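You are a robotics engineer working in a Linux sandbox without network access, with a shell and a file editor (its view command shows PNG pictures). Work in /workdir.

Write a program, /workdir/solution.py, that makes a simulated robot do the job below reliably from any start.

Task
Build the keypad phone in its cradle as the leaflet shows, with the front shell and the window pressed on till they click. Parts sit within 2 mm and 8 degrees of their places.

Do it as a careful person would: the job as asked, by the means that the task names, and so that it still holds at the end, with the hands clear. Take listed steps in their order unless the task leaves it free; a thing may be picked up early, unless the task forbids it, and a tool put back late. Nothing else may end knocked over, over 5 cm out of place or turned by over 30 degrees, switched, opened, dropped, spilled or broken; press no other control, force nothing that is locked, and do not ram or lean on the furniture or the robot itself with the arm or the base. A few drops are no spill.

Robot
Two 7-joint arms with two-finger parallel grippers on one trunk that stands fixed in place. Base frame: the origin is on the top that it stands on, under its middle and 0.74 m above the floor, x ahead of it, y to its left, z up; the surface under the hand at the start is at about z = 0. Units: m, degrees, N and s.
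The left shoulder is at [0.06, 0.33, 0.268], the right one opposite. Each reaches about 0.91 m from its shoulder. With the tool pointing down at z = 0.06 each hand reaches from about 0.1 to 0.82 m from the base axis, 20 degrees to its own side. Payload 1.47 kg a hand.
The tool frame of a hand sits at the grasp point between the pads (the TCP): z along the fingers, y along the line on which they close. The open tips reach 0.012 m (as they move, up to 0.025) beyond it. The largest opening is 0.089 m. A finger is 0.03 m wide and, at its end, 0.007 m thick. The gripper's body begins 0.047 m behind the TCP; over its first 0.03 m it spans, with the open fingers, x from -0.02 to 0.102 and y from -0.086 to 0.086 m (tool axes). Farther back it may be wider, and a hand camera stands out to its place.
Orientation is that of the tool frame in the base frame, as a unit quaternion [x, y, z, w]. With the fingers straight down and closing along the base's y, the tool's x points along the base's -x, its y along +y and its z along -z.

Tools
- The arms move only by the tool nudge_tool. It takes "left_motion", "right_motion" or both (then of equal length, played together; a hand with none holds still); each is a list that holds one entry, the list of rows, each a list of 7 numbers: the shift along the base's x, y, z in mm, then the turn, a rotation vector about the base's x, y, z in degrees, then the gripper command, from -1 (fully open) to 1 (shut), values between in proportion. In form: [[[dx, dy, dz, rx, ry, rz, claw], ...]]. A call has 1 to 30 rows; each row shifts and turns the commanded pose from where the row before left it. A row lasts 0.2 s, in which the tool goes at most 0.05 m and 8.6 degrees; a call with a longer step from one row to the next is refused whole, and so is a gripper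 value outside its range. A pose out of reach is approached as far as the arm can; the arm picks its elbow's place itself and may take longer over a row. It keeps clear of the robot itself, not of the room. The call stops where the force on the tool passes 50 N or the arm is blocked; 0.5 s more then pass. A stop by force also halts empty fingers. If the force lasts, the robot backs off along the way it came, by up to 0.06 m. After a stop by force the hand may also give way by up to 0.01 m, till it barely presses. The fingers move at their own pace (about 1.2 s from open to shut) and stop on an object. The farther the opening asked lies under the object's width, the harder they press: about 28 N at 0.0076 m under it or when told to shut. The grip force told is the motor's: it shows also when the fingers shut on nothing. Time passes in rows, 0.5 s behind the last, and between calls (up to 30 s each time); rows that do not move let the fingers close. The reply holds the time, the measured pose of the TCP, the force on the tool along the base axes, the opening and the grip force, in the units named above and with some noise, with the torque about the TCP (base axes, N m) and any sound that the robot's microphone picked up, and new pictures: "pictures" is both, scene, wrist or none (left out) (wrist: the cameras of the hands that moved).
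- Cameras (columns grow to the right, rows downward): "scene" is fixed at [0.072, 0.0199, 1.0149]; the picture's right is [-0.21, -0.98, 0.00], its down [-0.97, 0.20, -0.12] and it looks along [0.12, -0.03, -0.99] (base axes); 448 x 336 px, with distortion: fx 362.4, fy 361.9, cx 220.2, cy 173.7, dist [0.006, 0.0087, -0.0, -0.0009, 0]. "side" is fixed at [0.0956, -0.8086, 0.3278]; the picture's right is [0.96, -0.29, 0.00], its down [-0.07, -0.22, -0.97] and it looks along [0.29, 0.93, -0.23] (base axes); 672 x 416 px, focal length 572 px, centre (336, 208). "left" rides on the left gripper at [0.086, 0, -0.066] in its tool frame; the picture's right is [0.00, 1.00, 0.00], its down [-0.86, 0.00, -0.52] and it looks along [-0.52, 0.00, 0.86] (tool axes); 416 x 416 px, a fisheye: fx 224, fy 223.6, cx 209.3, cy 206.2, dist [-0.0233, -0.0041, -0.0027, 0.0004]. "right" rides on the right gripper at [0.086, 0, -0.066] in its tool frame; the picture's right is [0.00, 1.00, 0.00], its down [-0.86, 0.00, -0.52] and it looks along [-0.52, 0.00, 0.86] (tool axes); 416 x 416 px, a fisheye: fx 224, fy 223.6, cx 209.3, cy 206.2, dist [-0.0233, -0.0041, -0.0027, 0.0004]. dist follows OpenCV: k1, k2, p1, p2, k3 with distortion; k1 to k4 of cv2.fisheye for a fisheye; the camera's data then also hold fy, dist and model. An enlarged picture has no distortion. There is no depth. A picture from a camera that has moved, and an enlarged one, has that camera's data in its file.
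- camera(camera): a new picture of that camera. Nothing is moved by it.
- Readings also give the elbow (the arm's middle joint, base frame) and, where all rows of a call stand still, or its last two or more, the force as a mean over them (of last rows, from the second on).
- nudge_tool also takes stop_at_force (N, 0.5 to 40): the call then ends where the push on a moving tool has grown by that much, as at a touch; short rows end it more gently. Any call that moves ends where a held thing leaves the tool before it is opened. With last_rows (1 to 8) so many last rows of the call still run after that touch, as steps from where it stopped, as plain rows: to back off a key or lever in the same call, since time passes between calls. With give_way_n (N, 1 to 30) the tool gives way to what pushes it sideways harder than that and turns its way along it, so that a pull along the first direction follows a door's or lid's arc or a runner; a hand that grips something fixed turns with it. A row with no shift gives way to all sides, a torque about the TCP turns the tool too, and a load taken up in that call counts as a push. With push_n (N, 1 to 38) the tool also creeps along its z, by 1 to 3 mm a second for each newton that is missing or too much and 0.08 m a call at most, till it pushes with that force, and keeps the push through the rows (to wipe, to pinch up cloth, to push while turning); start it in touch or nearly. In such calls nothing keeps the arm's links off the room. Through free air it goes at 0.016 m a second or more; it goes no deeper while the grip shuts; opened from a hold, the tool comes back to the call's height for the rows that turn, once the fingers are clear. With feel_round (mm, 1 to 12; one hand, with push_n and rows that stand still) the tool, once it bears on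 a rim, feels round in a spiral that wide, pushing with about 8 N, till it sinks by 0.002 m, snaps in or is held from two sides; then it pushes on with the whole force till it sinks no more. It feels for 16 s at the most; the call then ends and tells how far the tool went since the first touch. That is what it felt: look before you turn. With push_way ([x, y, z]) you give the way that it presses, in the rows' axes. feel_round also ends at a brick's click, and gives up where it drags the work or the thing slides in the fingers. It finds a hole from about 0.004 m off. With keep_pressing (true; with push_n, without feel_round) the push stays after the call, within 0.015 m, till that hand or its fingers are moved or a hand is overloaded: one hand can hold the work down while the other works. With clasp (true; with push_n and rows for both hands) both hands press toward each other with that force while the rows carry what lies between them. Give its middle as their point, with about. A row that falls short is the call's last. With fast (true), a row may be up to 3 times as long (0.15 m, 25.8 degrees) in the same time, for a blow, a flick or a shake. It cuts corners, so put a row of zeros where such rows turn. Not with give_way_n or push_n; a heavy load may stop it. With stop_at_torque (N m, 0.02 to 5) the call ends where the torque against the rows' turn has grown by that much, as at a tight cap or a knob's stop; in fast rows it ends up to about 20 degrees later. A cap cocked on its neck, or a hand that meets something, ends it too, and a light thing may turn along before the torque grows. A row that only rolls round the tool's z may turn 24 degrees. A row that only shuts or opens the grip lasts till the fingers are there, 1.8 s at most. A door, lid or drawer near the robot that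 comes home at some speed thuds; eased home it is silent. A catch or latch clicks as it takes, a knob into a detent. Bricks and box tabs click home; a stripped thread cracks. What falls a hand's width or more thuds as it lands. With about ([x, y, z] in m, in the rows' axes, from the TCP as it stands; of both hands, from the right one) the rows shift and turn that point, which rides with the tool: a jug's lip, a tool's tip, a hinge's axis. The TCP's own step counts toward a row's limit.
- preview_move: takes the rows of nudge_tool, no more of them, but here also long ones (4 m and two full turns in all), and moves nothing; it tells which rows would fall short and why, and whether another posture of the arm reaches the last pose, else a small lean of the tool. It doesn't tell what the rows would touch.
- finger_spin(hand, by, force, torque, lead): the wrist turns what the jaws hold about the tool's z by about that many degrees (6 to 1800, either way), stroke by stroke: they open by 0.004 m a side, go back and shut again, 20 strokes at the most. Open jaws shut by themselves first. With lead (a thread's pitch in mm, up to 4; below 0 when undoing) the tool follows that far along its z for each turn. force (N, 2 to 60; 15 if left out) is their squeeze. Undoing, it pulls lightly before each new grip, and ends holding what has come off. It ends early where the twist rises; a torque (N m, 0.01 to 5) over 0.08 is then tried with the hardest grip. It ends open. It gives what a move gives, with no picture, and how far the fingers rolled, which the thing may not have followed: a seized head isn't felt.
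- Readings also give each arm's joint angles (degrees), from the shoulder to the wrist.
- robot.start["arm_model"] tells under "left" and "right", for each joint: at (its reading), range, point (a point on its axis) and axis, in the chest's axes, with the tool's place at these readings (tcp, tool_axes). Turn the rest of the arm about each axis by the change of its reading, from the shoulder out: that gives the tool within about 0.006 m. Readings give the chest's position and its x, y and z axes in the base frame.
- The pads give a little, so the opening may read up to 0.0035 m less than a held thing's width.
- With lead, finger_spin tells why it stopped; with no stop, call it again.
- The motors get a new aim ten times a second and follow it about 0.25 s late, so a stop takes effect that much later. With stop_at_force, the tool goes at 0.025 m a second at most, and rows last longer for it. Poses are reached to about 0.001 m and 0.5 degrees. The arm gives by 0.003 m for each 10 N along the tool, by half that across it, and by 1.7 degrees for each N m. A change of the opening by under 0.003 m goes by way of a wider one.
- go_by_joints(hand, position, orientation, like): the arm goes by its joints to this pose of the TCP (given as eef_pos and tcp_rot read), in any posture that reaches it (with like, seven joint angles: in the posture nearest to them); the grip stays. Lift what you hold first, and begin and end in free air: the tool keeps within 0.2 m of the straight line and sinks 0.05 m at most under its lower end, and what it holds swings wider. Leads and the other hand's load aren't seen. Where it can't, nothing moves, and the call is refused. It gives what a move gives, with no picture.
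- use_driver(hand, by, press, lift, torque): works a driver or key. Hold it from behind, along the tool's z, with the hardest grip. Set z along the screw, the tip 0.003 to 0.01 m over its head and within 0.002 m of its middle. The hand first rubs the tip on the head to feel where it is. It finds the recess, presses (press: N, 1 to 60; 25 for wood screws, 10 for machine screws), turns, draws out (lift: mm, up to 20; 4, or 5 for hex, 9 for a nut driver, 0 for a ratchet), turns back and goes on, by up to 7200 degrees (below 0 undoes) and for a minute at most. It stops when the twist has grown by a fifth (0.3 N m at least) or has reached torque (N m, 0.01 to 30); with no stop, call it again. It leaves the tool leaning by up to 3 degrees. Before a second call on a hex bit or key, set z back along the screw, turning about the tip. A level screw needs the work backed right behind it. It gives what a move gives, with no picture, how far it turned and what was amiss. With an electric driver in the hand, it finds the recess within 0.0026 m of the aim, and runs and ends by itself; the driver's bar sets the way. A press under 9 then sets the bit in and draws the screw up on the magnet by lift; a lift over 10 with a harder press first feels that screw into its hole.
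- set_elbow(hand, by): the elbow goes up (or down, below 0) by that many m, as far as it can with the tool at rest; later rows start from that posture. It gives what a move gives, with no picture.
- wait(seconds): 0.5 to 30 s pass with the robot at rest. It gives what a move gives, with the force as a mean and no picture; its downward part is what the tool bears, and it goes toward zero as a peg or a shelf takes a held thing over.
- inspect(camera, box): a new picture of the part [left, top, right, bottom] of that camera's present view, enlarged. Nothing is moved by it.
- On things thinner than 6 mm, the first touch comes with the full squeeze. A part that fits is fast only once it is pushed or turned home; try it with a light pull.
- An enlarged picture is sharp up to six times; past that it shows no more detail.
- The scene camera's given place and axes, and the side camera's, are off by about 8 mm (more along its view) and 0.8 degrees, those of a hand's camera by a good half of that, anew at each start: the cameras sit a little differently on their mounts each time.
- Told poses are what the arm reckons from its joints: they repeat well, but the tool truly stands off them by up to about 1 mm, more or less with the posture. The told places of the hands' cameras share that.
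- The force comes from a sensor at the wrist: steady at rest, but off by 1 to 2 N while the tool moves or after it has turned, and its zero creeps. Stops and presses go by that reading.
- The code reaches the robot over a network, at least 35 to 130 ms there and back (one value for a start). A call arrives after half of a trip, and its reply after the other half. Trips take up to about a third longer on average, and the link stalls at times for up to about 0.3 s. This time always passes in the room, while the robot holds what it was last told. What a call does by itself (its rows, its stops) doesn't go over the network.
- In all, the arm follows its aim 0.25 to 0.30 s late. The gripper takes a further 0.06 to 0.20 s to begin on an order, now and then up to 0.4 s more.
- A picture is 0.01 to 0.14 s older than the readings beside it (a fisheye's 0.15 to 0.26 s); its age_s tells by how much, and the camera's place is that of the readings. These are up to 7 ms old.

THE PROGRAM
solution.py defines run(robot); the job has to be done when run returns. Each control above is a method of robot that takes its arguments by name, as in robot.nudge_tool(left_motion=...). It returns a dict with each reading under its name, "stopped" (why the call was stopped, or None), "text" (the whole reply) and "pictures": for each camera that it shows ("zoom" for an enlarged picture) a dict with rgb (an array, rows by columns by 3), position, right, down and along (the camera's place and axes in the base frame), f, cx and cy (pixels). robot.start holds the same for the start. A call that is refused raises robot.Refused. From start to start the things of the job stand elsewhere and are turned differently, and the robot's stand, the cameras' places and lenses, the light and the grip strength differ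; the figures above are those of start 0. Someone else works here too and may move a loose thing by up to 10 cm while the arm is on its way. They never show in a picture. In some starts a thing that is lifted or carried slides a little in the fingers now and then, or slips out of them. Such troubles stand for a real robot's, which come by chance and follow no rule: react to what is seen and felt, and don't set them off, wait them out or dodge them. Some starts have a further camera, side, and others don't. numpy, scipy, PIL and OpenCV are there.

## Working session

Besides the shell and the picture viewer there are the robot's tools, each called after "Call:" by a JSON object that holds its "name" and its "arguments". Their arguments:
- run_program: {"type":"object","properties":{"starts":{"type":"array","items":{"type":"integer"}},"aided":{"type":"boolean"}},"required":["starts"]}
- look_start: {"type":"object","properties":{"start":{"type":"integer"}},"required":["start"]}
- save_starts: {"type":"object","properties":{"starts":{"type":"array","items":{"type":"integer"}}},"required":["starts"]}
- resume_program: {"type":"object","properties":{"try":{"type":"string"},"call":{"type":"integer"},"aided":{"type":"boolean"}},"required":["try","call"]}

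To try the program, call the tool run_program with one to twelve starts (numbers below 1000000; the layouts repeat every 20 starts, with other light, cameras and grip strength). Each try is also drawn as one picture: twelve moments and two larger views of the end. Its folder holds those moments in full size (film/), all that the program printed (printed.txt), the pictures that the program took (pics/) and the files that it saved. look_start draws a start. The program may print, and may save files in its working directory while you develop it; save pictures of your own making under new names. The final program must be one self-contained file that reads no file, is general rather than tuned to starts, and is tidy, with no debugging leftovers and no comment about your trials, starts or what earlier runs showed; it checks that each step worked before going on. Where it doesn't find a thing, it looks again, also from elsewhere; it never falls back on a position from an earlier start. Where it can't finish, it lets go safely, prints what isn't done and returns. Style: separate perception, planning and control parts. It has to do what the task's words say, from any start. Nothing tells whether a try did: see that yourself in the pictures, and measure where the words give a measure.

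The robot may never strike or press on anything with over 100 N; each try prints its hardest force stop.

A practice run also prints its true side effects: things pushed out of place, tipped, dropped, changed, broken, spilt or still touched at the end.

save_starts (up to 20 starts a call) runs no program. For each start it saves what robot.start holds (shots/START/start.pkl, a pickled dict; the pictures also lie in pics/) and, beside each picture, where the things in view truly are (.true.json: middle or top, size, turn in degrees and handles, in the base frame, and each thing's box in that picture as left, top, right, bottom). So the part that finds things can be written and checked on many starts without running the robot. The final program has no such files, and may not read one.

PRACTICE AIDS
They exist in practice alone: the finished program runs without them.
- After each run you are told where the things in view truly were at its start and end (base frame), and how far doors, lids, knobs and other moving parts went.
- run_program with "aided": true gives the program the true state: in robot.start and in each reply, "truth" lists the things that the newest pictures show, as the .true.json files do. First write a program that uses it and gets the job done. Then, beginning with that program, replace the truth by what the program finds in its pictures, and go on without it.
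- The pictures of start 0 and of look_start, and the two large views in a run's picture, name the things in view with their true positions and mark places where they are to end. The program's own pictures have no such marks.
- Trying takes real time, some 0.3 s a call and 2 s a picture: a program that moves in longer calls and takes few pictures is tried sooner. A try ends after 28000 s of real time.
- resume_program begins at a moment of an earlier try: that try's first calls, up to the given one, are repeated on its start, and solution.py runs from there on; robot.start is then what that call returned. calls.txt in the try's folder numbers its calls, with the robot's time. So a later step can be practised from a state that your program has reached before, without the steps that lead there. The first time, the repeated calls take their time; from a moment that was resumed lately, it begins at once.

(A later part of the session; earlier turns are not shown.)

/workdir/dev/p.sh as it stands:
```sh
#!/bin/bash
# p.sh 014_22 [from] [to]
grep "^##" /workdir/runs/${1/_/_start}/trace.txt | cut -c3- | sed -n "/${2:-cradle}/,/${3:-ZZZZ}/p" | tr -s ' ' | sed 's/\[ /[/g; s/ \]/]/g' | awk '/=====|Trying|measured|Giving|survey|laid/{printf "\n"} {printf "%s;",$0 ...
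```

Call:
{"name": "run_program", "arguments": {"starts": [36,37,38,28], "aided": true}}

```text
start 36: the program ran to its end; ended at 766 s after 633 calls; force stops 0; side effects: none; picture: runs/018_start36/film.png
truly, at the start (base frame, m): antenna block middle [0.176, 0.133, 0.003], turned -171.0 degrees; loudspeaker middle [0.299, 0.28, 0.003], turned -29.0 degrees; camera module middle [0.366, -0.153, 0.003], turned 17.0 degrees; grey battery middle [0.379, 0.008, 0.003], turned 9.0 degrees; main board middle [0.34, 0.17, 0.013], turned -86.0 degrees; key mat middle [0.176, -0.299, 0.015], turned -90.0 degrees; small display middle [0.176, -0.214, 0.014], turned -90.0 degrees; earpiece middle [0.409, -0.25, 0.002], turned -177.0 degrees; front shell middle [0.301, -0.259, 0.011], turned -90.0 degrees; display window middle [0.24, -0.219, 0.013], turned -90.0 degrees; leaflet middle [0.557, 0.001, 0.133], turned -84.0 degrees; connector bracket middle [0.315, -0.499, 0.007], turned -90.0 degrees; new battery middle [0.315, -0.566, 0.014], turned -90.0 degrees; parts board middle [0.273, -0.565, 0.006], turned -90.0 degrees; new screen middle [0.231, -0.565, 0.012], turned -90.0 degrees; back shell middle [0.243, -0.03, 0.018], turned -90.0 degrees
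truly, at the end (base frame, m): antenna block middle [0.176, 0.133, 0.003], turned -171.0 degrees; loudspeaker middle [0.299, 0.28, 0.003], turned -29.0 degrees; camera module middle [0.366, -0.153, 0.003], turned 17.0 degrees; vibration motor middle [0.018, 0.233, 0.003], turned 143.0 degrees; grey battery middle [0.379, 0.008, 0.003], turned 9.0 degrees; main board middle [0.34, 0.17, 0.013], turned -86.0 degrees; key mat middle [0.176, -0.299, 0.015], turned -90.0 degrees; small display middle [0.176, -0.214, 0.014], turned -90.0 degrees; earpiece middle [0.422, -0.193, 0.002], turned -178.0 degrees; front shell middle [0.301, -0.259, 0.011], turned -90.0 degrees; display window middle [0.24, -0.219, 0.013], turned -90.0 degrees; parts board middle [0.292, 0.167, 0.006], turned -86.0 degrees; back shell middle [0.243, -0.03, 0.018], turned -90.0 degrees
Trying again: go_by_joints was refused: it found no way there; nothing moved.
Trying again: the left arm has no clear way.
Trying again: the fingers did not get hold of the vibration motor.
Trying again: go_by_joints was refused: it found no way there; nothing moved.
Trying again: go_by_joints was refused: it found no way there; nothing moved.
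Trying again: the right arm has no clear way.
Giving up: the vibration motor is nowhere to be seen.
Not done: vibration motor, camera module, loudspeaker, antenna block, battery, main board, earpiece, display, key mat, front shell, display window.
real 1144

start 37: the program ran to its end; ended at 1305 s after 1029 calls; force stops 0; side effects: none; picture: runs/018_start37/film.png
truly, at the start (base frame, m): antenna block middle [0.169, 0.527, 0.003], turned -56.0 degrees; loudspeaker middle [0.426, 0.463, 0.007], turned -180.0 degrees; camera module middle [0.339, 0.396, 0.003], turned -89.0 degrees; vibration motor middle [0.227, 0.373, 0.003], turned -177.0 degrees; grey battery middle [0.363, 0.621, 0.006], turned 48.0 degrees; main board middle [0.385, 0.517, 0.013], turned -89.0 degrees; key mat middle [0.192, 0.046, 0.015], turned -65.0 degrees; small display middle [0.157, 0.123, 0.014], turned -65.0 degrees; earpiece middle [0.343, 0.298, 0.002], turned -51.0 degrees; front shell middle [0.29, 0.134, 0.011], turned -65.0 degrees; display window middle [0.217, 0.145, 0.013], turned -65.0 degrees; connector bracket middle [0.365, -0.149, 0.007], turned -90.0 degrees; parts board middle [0.232, 0.108, 0.006], turned -65.0 degrees; parts board middle [0.337, 0.516, 0.006], turned -89.0 degrees; leaflet middle [0.582, 0.34, 0.133], turned -94.0 degrees; new battery middle [0.365, -0.217, 0.014], turned -90.0 degrees
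truly, at the end (base frame, m): antenna block middle [0.293, 0.369, 0.016], turned -91.0 degrees; loudspeaker middle [0.293, 0.296, 0.016], turned 89.0 degrees; vibration motor middle [0.285, 0.276, 0.016], turned 90.0 degrees; grey battery middle [0.293, 0.335, 0.016], turned -91.0 degrees; main board middle [0.293, 0.321, 0.021], turned -91.0 degrees; key mat middle [0.293, 0.345, 0.024], turned -90.0 degrees; small display middle [0.293, 0.299, 0.023], turned -90.0 degrees; earpiece middle [0.293, 0.273, 0.023], turned 90.0 degrees; front shell middle [0.293, 0.32, 0.022], turned -91.0 degrees; display window middle [0.293, 0.298, 0.028], turned 89.0 degrees
laid down main board
laid down loudspeaker
laid down battery
laid down earpiece
The phone is built.
real 1733

start 38: the program ran to its end; ended at 1220 s after 1016 calls; force stops 0; side effects: none; picture: runs/018_start38/film.png
truly, at the start (base frame, m): loudspeaker middle [0.221, 0.096, 0.003], turned 63.0 degrees; grey battery middle [0.377, -0.016, 0.003], turned -116.0 degrees; main board middle [0.278, 0.24, 0.013], turned -100.0 degrees; key mat middle [0.193, -0.26, 0.015], turned -88.0 degrees; small display middle [0.191, -0.175, 0.014], turned -88.0 degrees; front shell middle [0.317, -0.217, 0.011], turned -88.0 degrees; display window middle [0.255, -0.178, 0.013], turned -88.0 degrees; leaflet middle [0.58, 0.122, 0.133], turned -93.0 degrees; parts board middle [0.254, -0.218, 0.006], turned -88.0 degrees; back shell middle [0.293, 0.02, 0.018], turned -90.0 degrees; parts board middle [0.231, 0.249, 0.006], turned -100.0 degrees; connector bracket middle [0.365, -0.449, 0.007], turned -90.0 degrees
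truly, at the end (base frame, m): loudspeaker middle [0.294, -0.004, 0.016], turned -90.0 degrees; grey battery middle [0.293, 0.035, 0.016], turned -90.0 degrees; main board middle [0.294, 0.02, 0.021], turned -90.0 degrees; key mat middle [0.294, 0.046, 0.024], turned -90.0 degrees; small display middle [0.294, -0.001, 0.023], turned -90.0 degrees; front shell middle [0.293, 0.02, 0.022], turned -90.0 degrees; display window middle [0.293, -0.002, 0.028], turned 89.0 degrees
laid down main board
laid down antenna block
The phone is built.
real 1676

start 28: the program ran to its end; ended at 823 s after 612 calls; force stops 0; side effects: none; picture: runs/018_start28/film.png
truly, at the start (base frame, m): antenna block middle [0.194, 0.1, 0.003], turned -20.0 degrees; loudspeaker middle [0.248, 0.158, 0.003], turned -1.0 degrees; camera module middle [0.422, 0.085, 0.003], turned -170.0 degrees; vibration motor middle [0.447, -0.064, 0.003], turned 135.0 degrees; grey battery middle [0.249, 0.227, 0.006], turned -83.0 degrees; main board middle [0.359, 0.36, 0.013], turned -75.0 degrees; key mat middle [0.247, -0.133, 0.015], turned -82.0 degrees; small display middle [0.236, -0.049, 0.014], turned -82.0 degrees; earpiece middle [0.445, 0.201, 0.002], turned 117.0 degrees; front shell middle [0.366, -0.077, 0.011], turned -82.0 degrees; display window middle [0.3, -0.045, 0.013], turned -82.0 degrees; parts board middle [0.303, -0.085, 0.006], turned -82.0 degrees; parts board middle [0.312, 0.348, 0.006], turned -75.0 degrees; leaflet middle [0.605, 0.073, 0.133], turned -93.0 degrees; back shell middle [0.293, 0.12, 0.018], turned -90.0 degrees; connector bracket middle [0.365, -0.349, 0.007], turned -90.0 degrees
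truly, at the end (base frame, m): antenna block middle [0.293, 0.169, 0.016], turned 90.0 degrees; loudspeaker middle [0.293, 0.096, 0.016], turned -90.0 degrees; camera module middle [0.3, 0.076, 0.016], turned 180.0 degrees; vibration motor middle [0.286, 0.076, 0.016], turned -90.0 degrees; grey battery middle [0.293, 0.134, 0.016], turned -90.0 degrees; main board middle [0.293, 0.119, 0.021], turned -90.0 degrees; key mat middle [0.293, 0.144, 0.024], turned -90.0 degrees; small display middle [0.294, 0.098, 0.023], turned -90.0 degrees; earpiece middle [0.294, 0.071, 0.023], turned -90.0 degrees; front shell middle [0.293, 0.12, 0.022], turned -90.0 degrees; display window middle [0.293, 0.098, 0.028], turned 90.0 degrees
laid down battery
Trying again: the front shell does not sit in its seat.
coax front shell [ 1.  -0.5  0.   0.   0.  -0.3]
The phone is built.
real 1111
```

```bash
cd /workdir && W=500 dev/p.sh 018_36 "= vib" | head -24;  W=900 dev/p.sh 018_28 "= front" "= disp"; W=300 dev/p.sh 018_37 "= loud" "= ant"
```

```text
 ===== vibration motor t=109 real 277;
 v45 measured vibration motor right 0.00 NONE near [314. -499. 5.] TRUE 24,230,3 y-173 t0;
 v56 measured vibration motor right 0.00 NONE near [225. -507. 5.] TRUE 24,230,3 y-173 t0;
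 v57 measured vibration motor right 0.00 NONE near [316. -528. 5.] TRUE 24,230,3 y-173 t0;
 v59 measured vibration motor right 0.25 NONE near [327. -541. 5.] TRUE 24,230,3 y-173 t0;
 v60 measured vibration motor right 0.00 NONE near [260. -499. 5.] TRUE 24,230,3 y-173 t0; ! go_by_joints was refused: it found no way there; n;
 v71 measured vibration motor left 0.00 NONE near [173. -190. 5.] TRUE 24,230,3 y-173 t0;
 v72 measured vibration motor left 0.00 NONE near [294. -194. 5.] TRUE 24,230,3 y-173 t0; ! go_by_joints was refused: it found no way there; n;
 v73 measured vibration motor left 0.00 NONE near [194. -213. 5.] TRUE 24,230,3 y-173 t0;
 v84 measured vibration motor left 0.00 NONE near [202. -476. 5.] TRUE 24,230,3 y-173 t0;
 v85 measured vibration motor right 0.00 NONE near [348. -476. 5.] TRUE 24,230,3 y-173 t0;
 v86 measured vibration motor right 0.00 NONE near [311. -500. 5.] TRUE 24,230,3 y-173 t0;
 v87 measured vibration motor left 0.00 NONE near [172. -192. 5.] TRUE 24,230,3 y-173 t0;
 v98 measured vibration motor left 0.00 NONE near [325. -172. 5.] TRUE 24,230,3 y-173 t0;
 v99 measured vibration motor right 0.00 NONE near [549. -237. 5.] TRUE 24,230,3 y-173 t0;
 v100 measured vibration motor right 0.00 NONE near [283. -92. 5.] TRUE 24,230,3 y-173 t0;
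 v101 measured vibration motor right 0.00 NONE near [371. -149. 5.] TRUE 24,230,3 y-173 t0;
 v112 measured vibration motor right 0.00 NONE near [220. 50. 5.] TRUE 24,230,3 y-173 t0;
 v113 measured vibration motor right 0.00 NONE near [364. 25. 5.] TRUE 24,230,3 y-173 t0;
 v114 measured vibration motor right 0.00 NONE near [270. 50. 5.] TRUE 24,230,3 y-173 t0;
 v115 measured vibration motor right 0.00 NONE near [534. 217. 5.] TRUE 24,230,3 y-173 t0;
 v127 measured vibration motor right 0.25 NONE near [315. -530. 5.] TRUE 24,230,3 y-173 t0;
 v128 measured vibration motor right 0.00 NONE near [225. -507. 5.] TRUE 24,230,3 y-173 t0;

 ===== front shell t=681 real 932;
 v120 measured front shell left 0.89 [367.2 -76.9 5.] y-82.4 t0.0 TRUE 366,-77,11 y-82 t0; plan left cost 0.0 w47 bite 5.1 drop 0.0 off 0 tilt 0 0; touch 1.1; v121 confirm 0.75 [0.3 -0.8 0.1]; settle False 1 [0.3 0.1 -0.2]; grip 46.8 16N ; v122 in hand 0.72 [-0.4 0.1 -0. 0. -0.1 0.] TRUE 294,120,39 y-90 t0 exp [294.8 119. 39.6]; v123 seat 0.39 [-0.1 0.1 0.]; feel True [0. -0.1 3.1]; v124 confirm 0.54 [0.2 -1.8 0.2]; touch 0.8; heard snap; v125 seat 0.00 [0. 0. 0.]; v126 confirm 0.77 [-0.9 0. 0.2]; PRESSED -1.45 1; ! the front shell does not sit in its seat;
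 Trying again: the front shell does not sit in its seat.;
 v128 measured front shell left 0.79 [293.6 119.5 17.] y-89.5 t0.0 TRUE 293,120,22 y-90 t0; coax front shell [1. -0.5 0. 0. 0. -0.3]; touch -0.2; v129 confirm 0.80 [0.1 -0.1 0.2]; touch -0.3; v130 seat 0.00 [0. 0. 0.]; v131 confirm 0.77 [-0.1 -0.4 0.2]; PRESSED -0.35 1; off [0.1 0.4 -0.2]; done TRUE 293,120,22 y-90 t0;
 ===== display window t=767 real 1045;


 ===== loudspeaker t=245 real 392;
 v58 measured loudspeaker left 0.19 NONE near [426. 473. 5.] TRUE 426,463,7 y-180 t46;
 v70 measured loudspeaker left 0.19 NONE near [427. 474. 5.] TRUE 426,463,7 y-180 t46;
 v72 measured loudspeaker left 0.24 NONE near [272. 403. 5.] TRUE 426,463,7 y-180 t46;
 v73 measured loudspeaker left 0.00 NONE near [346. 303. 5.] TRUE 426,463,7 y-180 t46;
 v74 measured loudspeaker left 0.00 NONE near [338. 605. 5.] TRUE 426,463,7 y-180 t46; ! the left arm has no clear way;
 v85 measured loudspeaker left 0.00 NONE near [311. 80. 5.] TRUE 426,463,7 y-180 t46;
 v86 measured loudspeaker left 0.00 NONE near [297. 68. 5.] TRUE 426,463,7 y-180 t46; ! the left arm has no clear way;
 v97 measured loudspeaker left 0.00 NONE near [312. -150. 5.] TRUE 426,463,7 y-180 t46;
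 v99 measured loudspeaker left 0.17 NONE near [282. -157. 5.] TRUE 426,463,7 y-180 t46; ! the left arm has no clear way;
 v101 measured loudspeaker left 0.26 NONE near [315. -166. 5.] TRUE 426,463,7 y-180 t46;
 v113 measured loudspeaker left 0.18 NONE near [426. 472. 5.] TRUE 426,463,7 y-180 t46;
 v115 measured loudspeaker left 0.21 NONE near [271. 402. 5.] TRUE 426,463,7 y-180 t46;
 v116 measured loudspeaker left 0.00 NONE near [376. 605. 5.] TRUE 426,463,7 y-180 t46;
 v118 measured loudspeaker left 0.22 NONE near [320. 401. 5.] TRUE 426,463,7 y-180 t46;
 v130 measured loudspeaker left 0.20 NONE near [428. 453. 5.] TRUE 426,463,7 y-180 t46;
 v132 measured loudspeaker left 0.21 NONE near [427. 474. 5.] TRUE 426,463,7 y-180 t46;
 v133 measured loudspeaker left 0.00 NONE near [333. 256. 5.] TRUE 426,463,7 y-180 t46;
 v134 measured loudspeaker left 0.00 NONE near [255. 185. 5.] TRUE 426,463,7 y-180 t46; ! go_by_joints was refused: it found no way there; n;
 v145 measured loudspeaker right 0.00 NONE near [170. 142. 5.] TRUE 426,463,7 y-180 t46;
 v147 measured loudspeaker right 0.08 NONE near [303. -150. 5.] TRUE 426,463,7 y-180 t46;
 v148 measured loudspeaker right 0.00 NONE near [322. 85. 5.] TRUE 426,463,7 y-180 t46;
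 v160 measured loudspeaker left 0.13 NONE near [273. 404. 5.] TRUE 426,463,7 y-180 t46;
 v162 measured loudspeaker left 0.19 NONE near [427. 475. 5.] TRUE 426,463,7 y-180 t46;
 v163 measured loudspeaker left 0.00 NONE near [346. 304. 5.] TRUE 426,463,7 y-180 t46;
 v165 measured loudspeaker left 0.24 NONE near [375. 607. 5.] TRUE 426,463,7 y-180 t46; ! go_by_joints was refused: it found no way there; n;
 v177 measured loudspeaker right 0.10 NONE near [-28. 369. 5.] TRUE 426,463,7 y-180 t46;
 v179 measured loudspeaker right 0.13 NONE near [318. 239. 5.] TRUE 426,463,7 y-180 t46;
 v180 measured loudspeaker right 0.00 NONE near [309. 79. 5.] TRUE 426,463,7 y-180 t46;
 v191 measured loudspeaker left 0.00 NONE near [372. -183. 5.] TRUE 426,463,7 y-180 t46;
 v193 measured loudspeaker left 0.11 NONE near [312. -151. 5.] TRUE 426,463,7 y-180 t46;
 v195 measured loudspeaker left 0.15 NONE near [284. -158. 5.] TRUE 426,463,7 y-180 t46;
 v197 measured loudspeaker left 0.21 NONE near [256. -151. 5.] TRUE 426,463,7 y-180 t46;
 v209 measured loudspeaker left 0.14 NONE near [425. 473. 5.] TRUE 426,463,7 y-180 t46;
 v210 measured loudspeaker left 0.00 NONE near [377. 606. 5.] TRUE 426,463,7 y-180 t46;
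 v212 measured loudspeaker left 0.23 NONE near [269. 403. 5.] TRUE 426,463,7 y-180 t46;
 v214 measured loudspeaker left 0.21 NONE near [425. 452. 5.] TRUE 426,463,7 y-180 t46;
 v226 measured loudspeaker left 0.15 NONE near [424. 465. 5.] TRUE 426,463,7 y-180 t46;
 v227 measured loudspeaker left 0.00 NONE near [346. 303. 5.] TRUE 426,463,7 y-180 t46;
 v229 measured loudspeaker left 0.25 NONE near [270. 403. 5.] TRUE 426,463,7 y-180 t46;
 v231 measured loudspeaker right 0.20 NONE near [122. 157. 5.] TRUE 426,463,7 y-180 t46;
 v242 measured loudspeaker right 0.00 NONE near [146. 144. 5.] TRUE 426,463,7 y-180 t46;
 v244 measured loudspeaker right 0.13 NONE near [251. -127. 5.] TRUE 426,463,7 y-180 t46;
 v246 measured loudspeaker right 0.18 NONE near [253. -149. 5.] TRUE 426,463,7 y-180 t46;
 v248 measured loudspeaker right 0.18 NONE near [393. -128. 5.] TRUE 426,463,7 y-180 t46;
 v250 measured main board left 0.91 [385.1 517.7 12.] y-88.8 t0.0 TRUE 385,517,13 y-89 t0; plan left cost 10.0 w42 bite 4.2 drop 0.0 off 0 tilt 0 None; v251 confirm 0.83 [-0.1 -0.7 -0.1]; feel False [-0.4 -0.2 0.2]; grip 42.2 15N ; feel True [0. 0.4 3.8];
 laid down main board;
 v263 measured loudspeaker left 0.92 [428. 463.1 4.1] y-0.6 t25.3 TRUE 429,463,5 y179 t25; plan left cost 11.6 w22 bite 4.1 drop 0.0 off 1 tilt 15 None; v264 confirm 0.98 [-0. -0.5 0.3]; feel True [-0.1 -0.5 1.9]; grip 22.0 15N ; feel True [0. 0.1 4.1];
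 laid down loudspeaker;
 v266 measured loudspeaker left 0.82 [210.7 440.2 0.] y-1.0 t0.0 TRUE 211,440,3 y179 t0; plan left cost 6.4 w22 bite 3.9 drop 2.3 off 11 tilt 15 0; touch -0.0; v267 confirm 0.93 [0.3 -0.4 -0.5]; settle False 1 [-0.4 0.5 -0.1]; grip 22.0 16N ; v268 in hand 1.00 [-0.6 -0.1 0.2 0. 0.1 0.1] TRUE 293,296
 ===== antenna block t=761 real 1084;
```

```bash
cd /workdir && W=700 dev/p.sh 018_36 "= vib" | grep -v "NONE near" ; W=200 dev/p.sh 018_36 "= vib" | tail -22 | grep -E "near \[-?[0-9]{1,2}\." ; grep -n -i "refus" runs/018_start3[67]/calls.txt | head -20 | cut -c1-420; cat dev/views.py
```

```text
 ===== vibration motor t=109 real 277;
 v141 measured vibration motor right 1.00 [24.7 230.8 0.] y7.2 t0.0 TRUE 24,230,3 y-173 t0; plan right cost 18.7 w6 bite 3.6 drop 0.0 off -11 tilt 32 None; ! go_by_joints was refused: it found no way there; n;
 Trying again: go_by_joints was refused: it found no way there; nothing moved.; ! go_by_joints was refused: it found no way there; n;
 v142 measured vibration motor right 1.00 [24.6 230.6 0.] y7.2 t0.0 TRUE 24,230,3 y-173 t0; plan left cost 21.9 w6 bite 3.3 drop 0.0 off -11 tilt 45 None; ! the left arm has no clear way;
 Trying again: the left arm has no clear way.; ! the left arm has no clear way; ! the left arm has no clear way; ! the left arm has no clear way;
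 v224 measured vibration motor right 1.00 [24.5 230.6 0.] y7.2 t0.0 TRUE 24,230,3 y-173 t0; plan right cost 23.0 w13 bite 3.3 drop 0.0 off -11 tilt 45 None; v225 confirm 0.77 [0.7 -0.7 -0.]; feel True [0.9 -0.8 1.5]; ! the fingers did not get hold of the vibration moto;
 Trying again: the fingers did not get hold of the vibration motor.;
 v227 measured vibration motor right 0.97 [20.4 233.2 0.] y169.9 t0.0 TRUE 20,232,3 y170 t0; plan right cost 18.7 w6 bite 3.6 drop 0.0 off -11 tilt 32 None; ! go_by_joints was refused: it found no way there; n;
 Trying again: go_by_joints was refused: it found no way there; nothing moved.; ! go_by_joints was refused: it found no way there; n; ! go_by_joints was refused: it found no way there; n; ! the left arm has no clear way; ! the left arm has no clear way;
 v308 measured vibration motor right 1.00 [20.5 233.2 0.] y169.8 t0.0 TRUE 20,232,3 y170 t0; plan right cost 20.0 w6 bite 3.3 drop 0.0 off -11 tilt 45 None; ! go_by_joints was refused: it found no way there; n;
 Trying again: go_by_joints was refused: it found no way there; nothing moved.;
 v310 measured vibration motor right 0.98 [20.3 232.7 0.] y169.9 t0.0 TRUE 20,232,3 y170 t0; plan right cost 22.5 w6 bite 3.3 drop 0.0 off -11 tilt 45 None; v311 confirm 0.78 [0.7 0. -0.2]; feel True [1.6 -0.6 2.5]; grip 6.4 8N ; ! the right arm has no clear way;
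 Trying again: the right arm has no clear way.; feel True [-0.2 -0.1 14.4]; ! the right arm has no clear way; ! the right arm has no clear way; ! the right arm has no clear way; ! the right arm has no clear way; ! the right arm has no clear way; ! the right arm has no clear way; ! the right arm has no clear way; ! the right arm has no clear way; ! the right arm has no clear way; ! the right arm has no clear way; ! the right arm has no clear way; ! the right arm has no clear way; ! the right arm has no clear way; ! the right arm has no clear way; ! the right arm has no clear way; ! the right arm has no clear way; ! the right arm has no clear way; ! the right arm has no clear way; ! the right 
 Giving up: the vibration motor is nowhere to be seen.; ! the right arm has no clear way; Not done: vibration motor, camera module, loudspeaker, antenna block, battery, main board, earpiece, display, key mat, front shell, display window.;

import sys,pickle,cv2,numpy as np,glob
# views.py run ids... [run ids...] (a-b ranges) ; out v/a.png
ims=[]
for a in sys.argv[1:]:
    if '_' in a: L=pickle.load(open(glob.glob('/workdir/runs/%s*'%a.replace('_','_start',1).replace('startstart','start'))[0]+'/views.pkl','rb'));continue
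    if '-' in a: x,y=a.split('-');ids=range(int(x),min(int(y)+1,len(L)))
    else: ids=[int(a)]
    ims+=[(i,L[i]['pic']['rgb']) for i in ids]
n=len(ims);cols=min(n,4 if n<=12 else 6);S=416 if n<=3 else 330 if n<=12 else 260
m=np.zeros((-(-n//cols)*S,cols*S,3),np.uint8)
for k,(i,im) in enumerate(ims):
    im=cv2.resize(im[...,::-1],(S,S),interpolation=cv2.INTER_AREA);cv2.putText(im,str(i),(3,14),0,.5,(0,255,255))
    m[k//cols*S:k//cols*S+S,k%cols*S:k%cols*S+S]=im
cv2.imwrite('/workdir/v/a.png',m)
```

```bash
cd /workdir && tail -30 runs/018_start36/calls.txt | cut -c1-260; grep -v "^##" runs/018_start36/trace.txt | tail -16 | cut -c1-200; python3 dev/views.py 018_36 140 141 225 311 018_37 57 58 69 70
```

```text
591 681.1 s inspect
592 681.2 s inspect
593 687.5 s go_by_joints
594 688.5 s wait
595 688.6 s inspect
596 698.0 s nudge_tool
597 699.8 s go_by_joints
598 701.1 s nudge_tool
599 703.0 s nudge_tool
600 704.3 s go_by_joints
601 705.4 s wait
602 705.5 s inspect
603 706.7 s go_by_joints
604 707.8 s wait
605 707.9 s inspect
606 717.5 s nudge_tool
607 719.1 s go_by_joints
608 720.7 s go_by_joints
609 721.8 s wait
610 721.9 s inspect
611 724.5 s nudge_tool
612 727.4 s nudge_tool
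613 729.0 s nudge_tool
614 735.0 s nudge_tool
615 736.6 s nudge_tool
616 740.1 s nudge_tool
617 741.5 s nudge_tool
618 743.1 s nudge_tool
619 745.4 s nudge_tool
620 766.4 s nudge_tool
703 r nudge [0. 0. 0.]  pos [ 56.1 163.7  73.2] F [0.4, 0.8, 1.4] open 60.5/60.0 g0  
704 r go_by [0 0 0]  pos [112.9 164.4  69.9] F [0.7, 1.9, 1.5] open 60.5/60.0 g0  
707 r go_by [0 0 0]  pos [ 57.8 123.9  69.9] F [0.8, 1.8, 0.8] open 60.5/60.0 g0  
718 r nudge [0. 0. 0.]  pos [ 57.8 123.8  69.8] F [1.2, 2.2, 1.1] open 17.6/17.1 g0  
719 r go_by [0 0 0]  pos [ 29.  159.8  73. ] F [0.2, 0.3, 1.1] open 17.6/17.1 g0  
721 r go_by [0 0 0]  pos [ 27.3 227.6  63.2] F [-0.3, -0.1, 0.1] open 17.6/17.1 g0  
724 r nudge [  4.1  -2.3 -30.5] {'stop_at_force': 3} pos [ 30.9 226.   32.5] F [0.0, 0.1, 0.1] open 17.6/17.1 g0  
727 r nudge [-3.4  2.3 -5.6] {'stop_at_force': 3} pos [ 29.5 227.5  29.4] F [0.0, -0.3, 0.6] open 17.6/17.1 g0 stopped in row 7 (right hand): the force on the tool changed by as much as  
729 r nudge [0. 0. 0.]  pos [ 28.7 227.1  29.5] F [-0.4, 0.0, 1.2] open 6.4/3.9 g9  
735 r nudge [0. 0. 0.]  pos [ 28.8 227.   29.5] F [-0.3, 0.0, 1.1] open 6.4/0.4 g8  
737 r nudge [ 0.   0.  33.5]  pos [ 29.5 226.6  62.7] F [-0.1, 0.1, -0.1] open 6.4/0.4 g8  
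740 r nudge [  0.    0.  -47.9] {'stop_at_force': 3} pos [ 29.3 227.4  29.4] F [0.1, -0.1, 0.4] open 6.4/0.4 g8 stopped in row 13 (right hand): the force on the tool changed by as much as 
742 r nudge [0. 0. 0.]  pos [ 28.6 226.8  29.4] F [-0.1, 0.1, 0.0] open 9.9/10.4 g0  
743 r nudge [ 0.   0.  33.6]  pos [ 28.8 226.9  62.7] F [-0.2, 0.0, -0.1] open 9.9/10.4 g0  
745 r nudge [0. 0. 0.]  pos [ 27.2 225.6  61.2] F [-1.1, -2.5, -0.8] open 60.5/60.0 g0  
766 r nudge [0. 0. 0.]  pos [ 29.7 225.6  62.4] F [0.3, -3.3, -1.5] open 64.9/64.5 g0  
```

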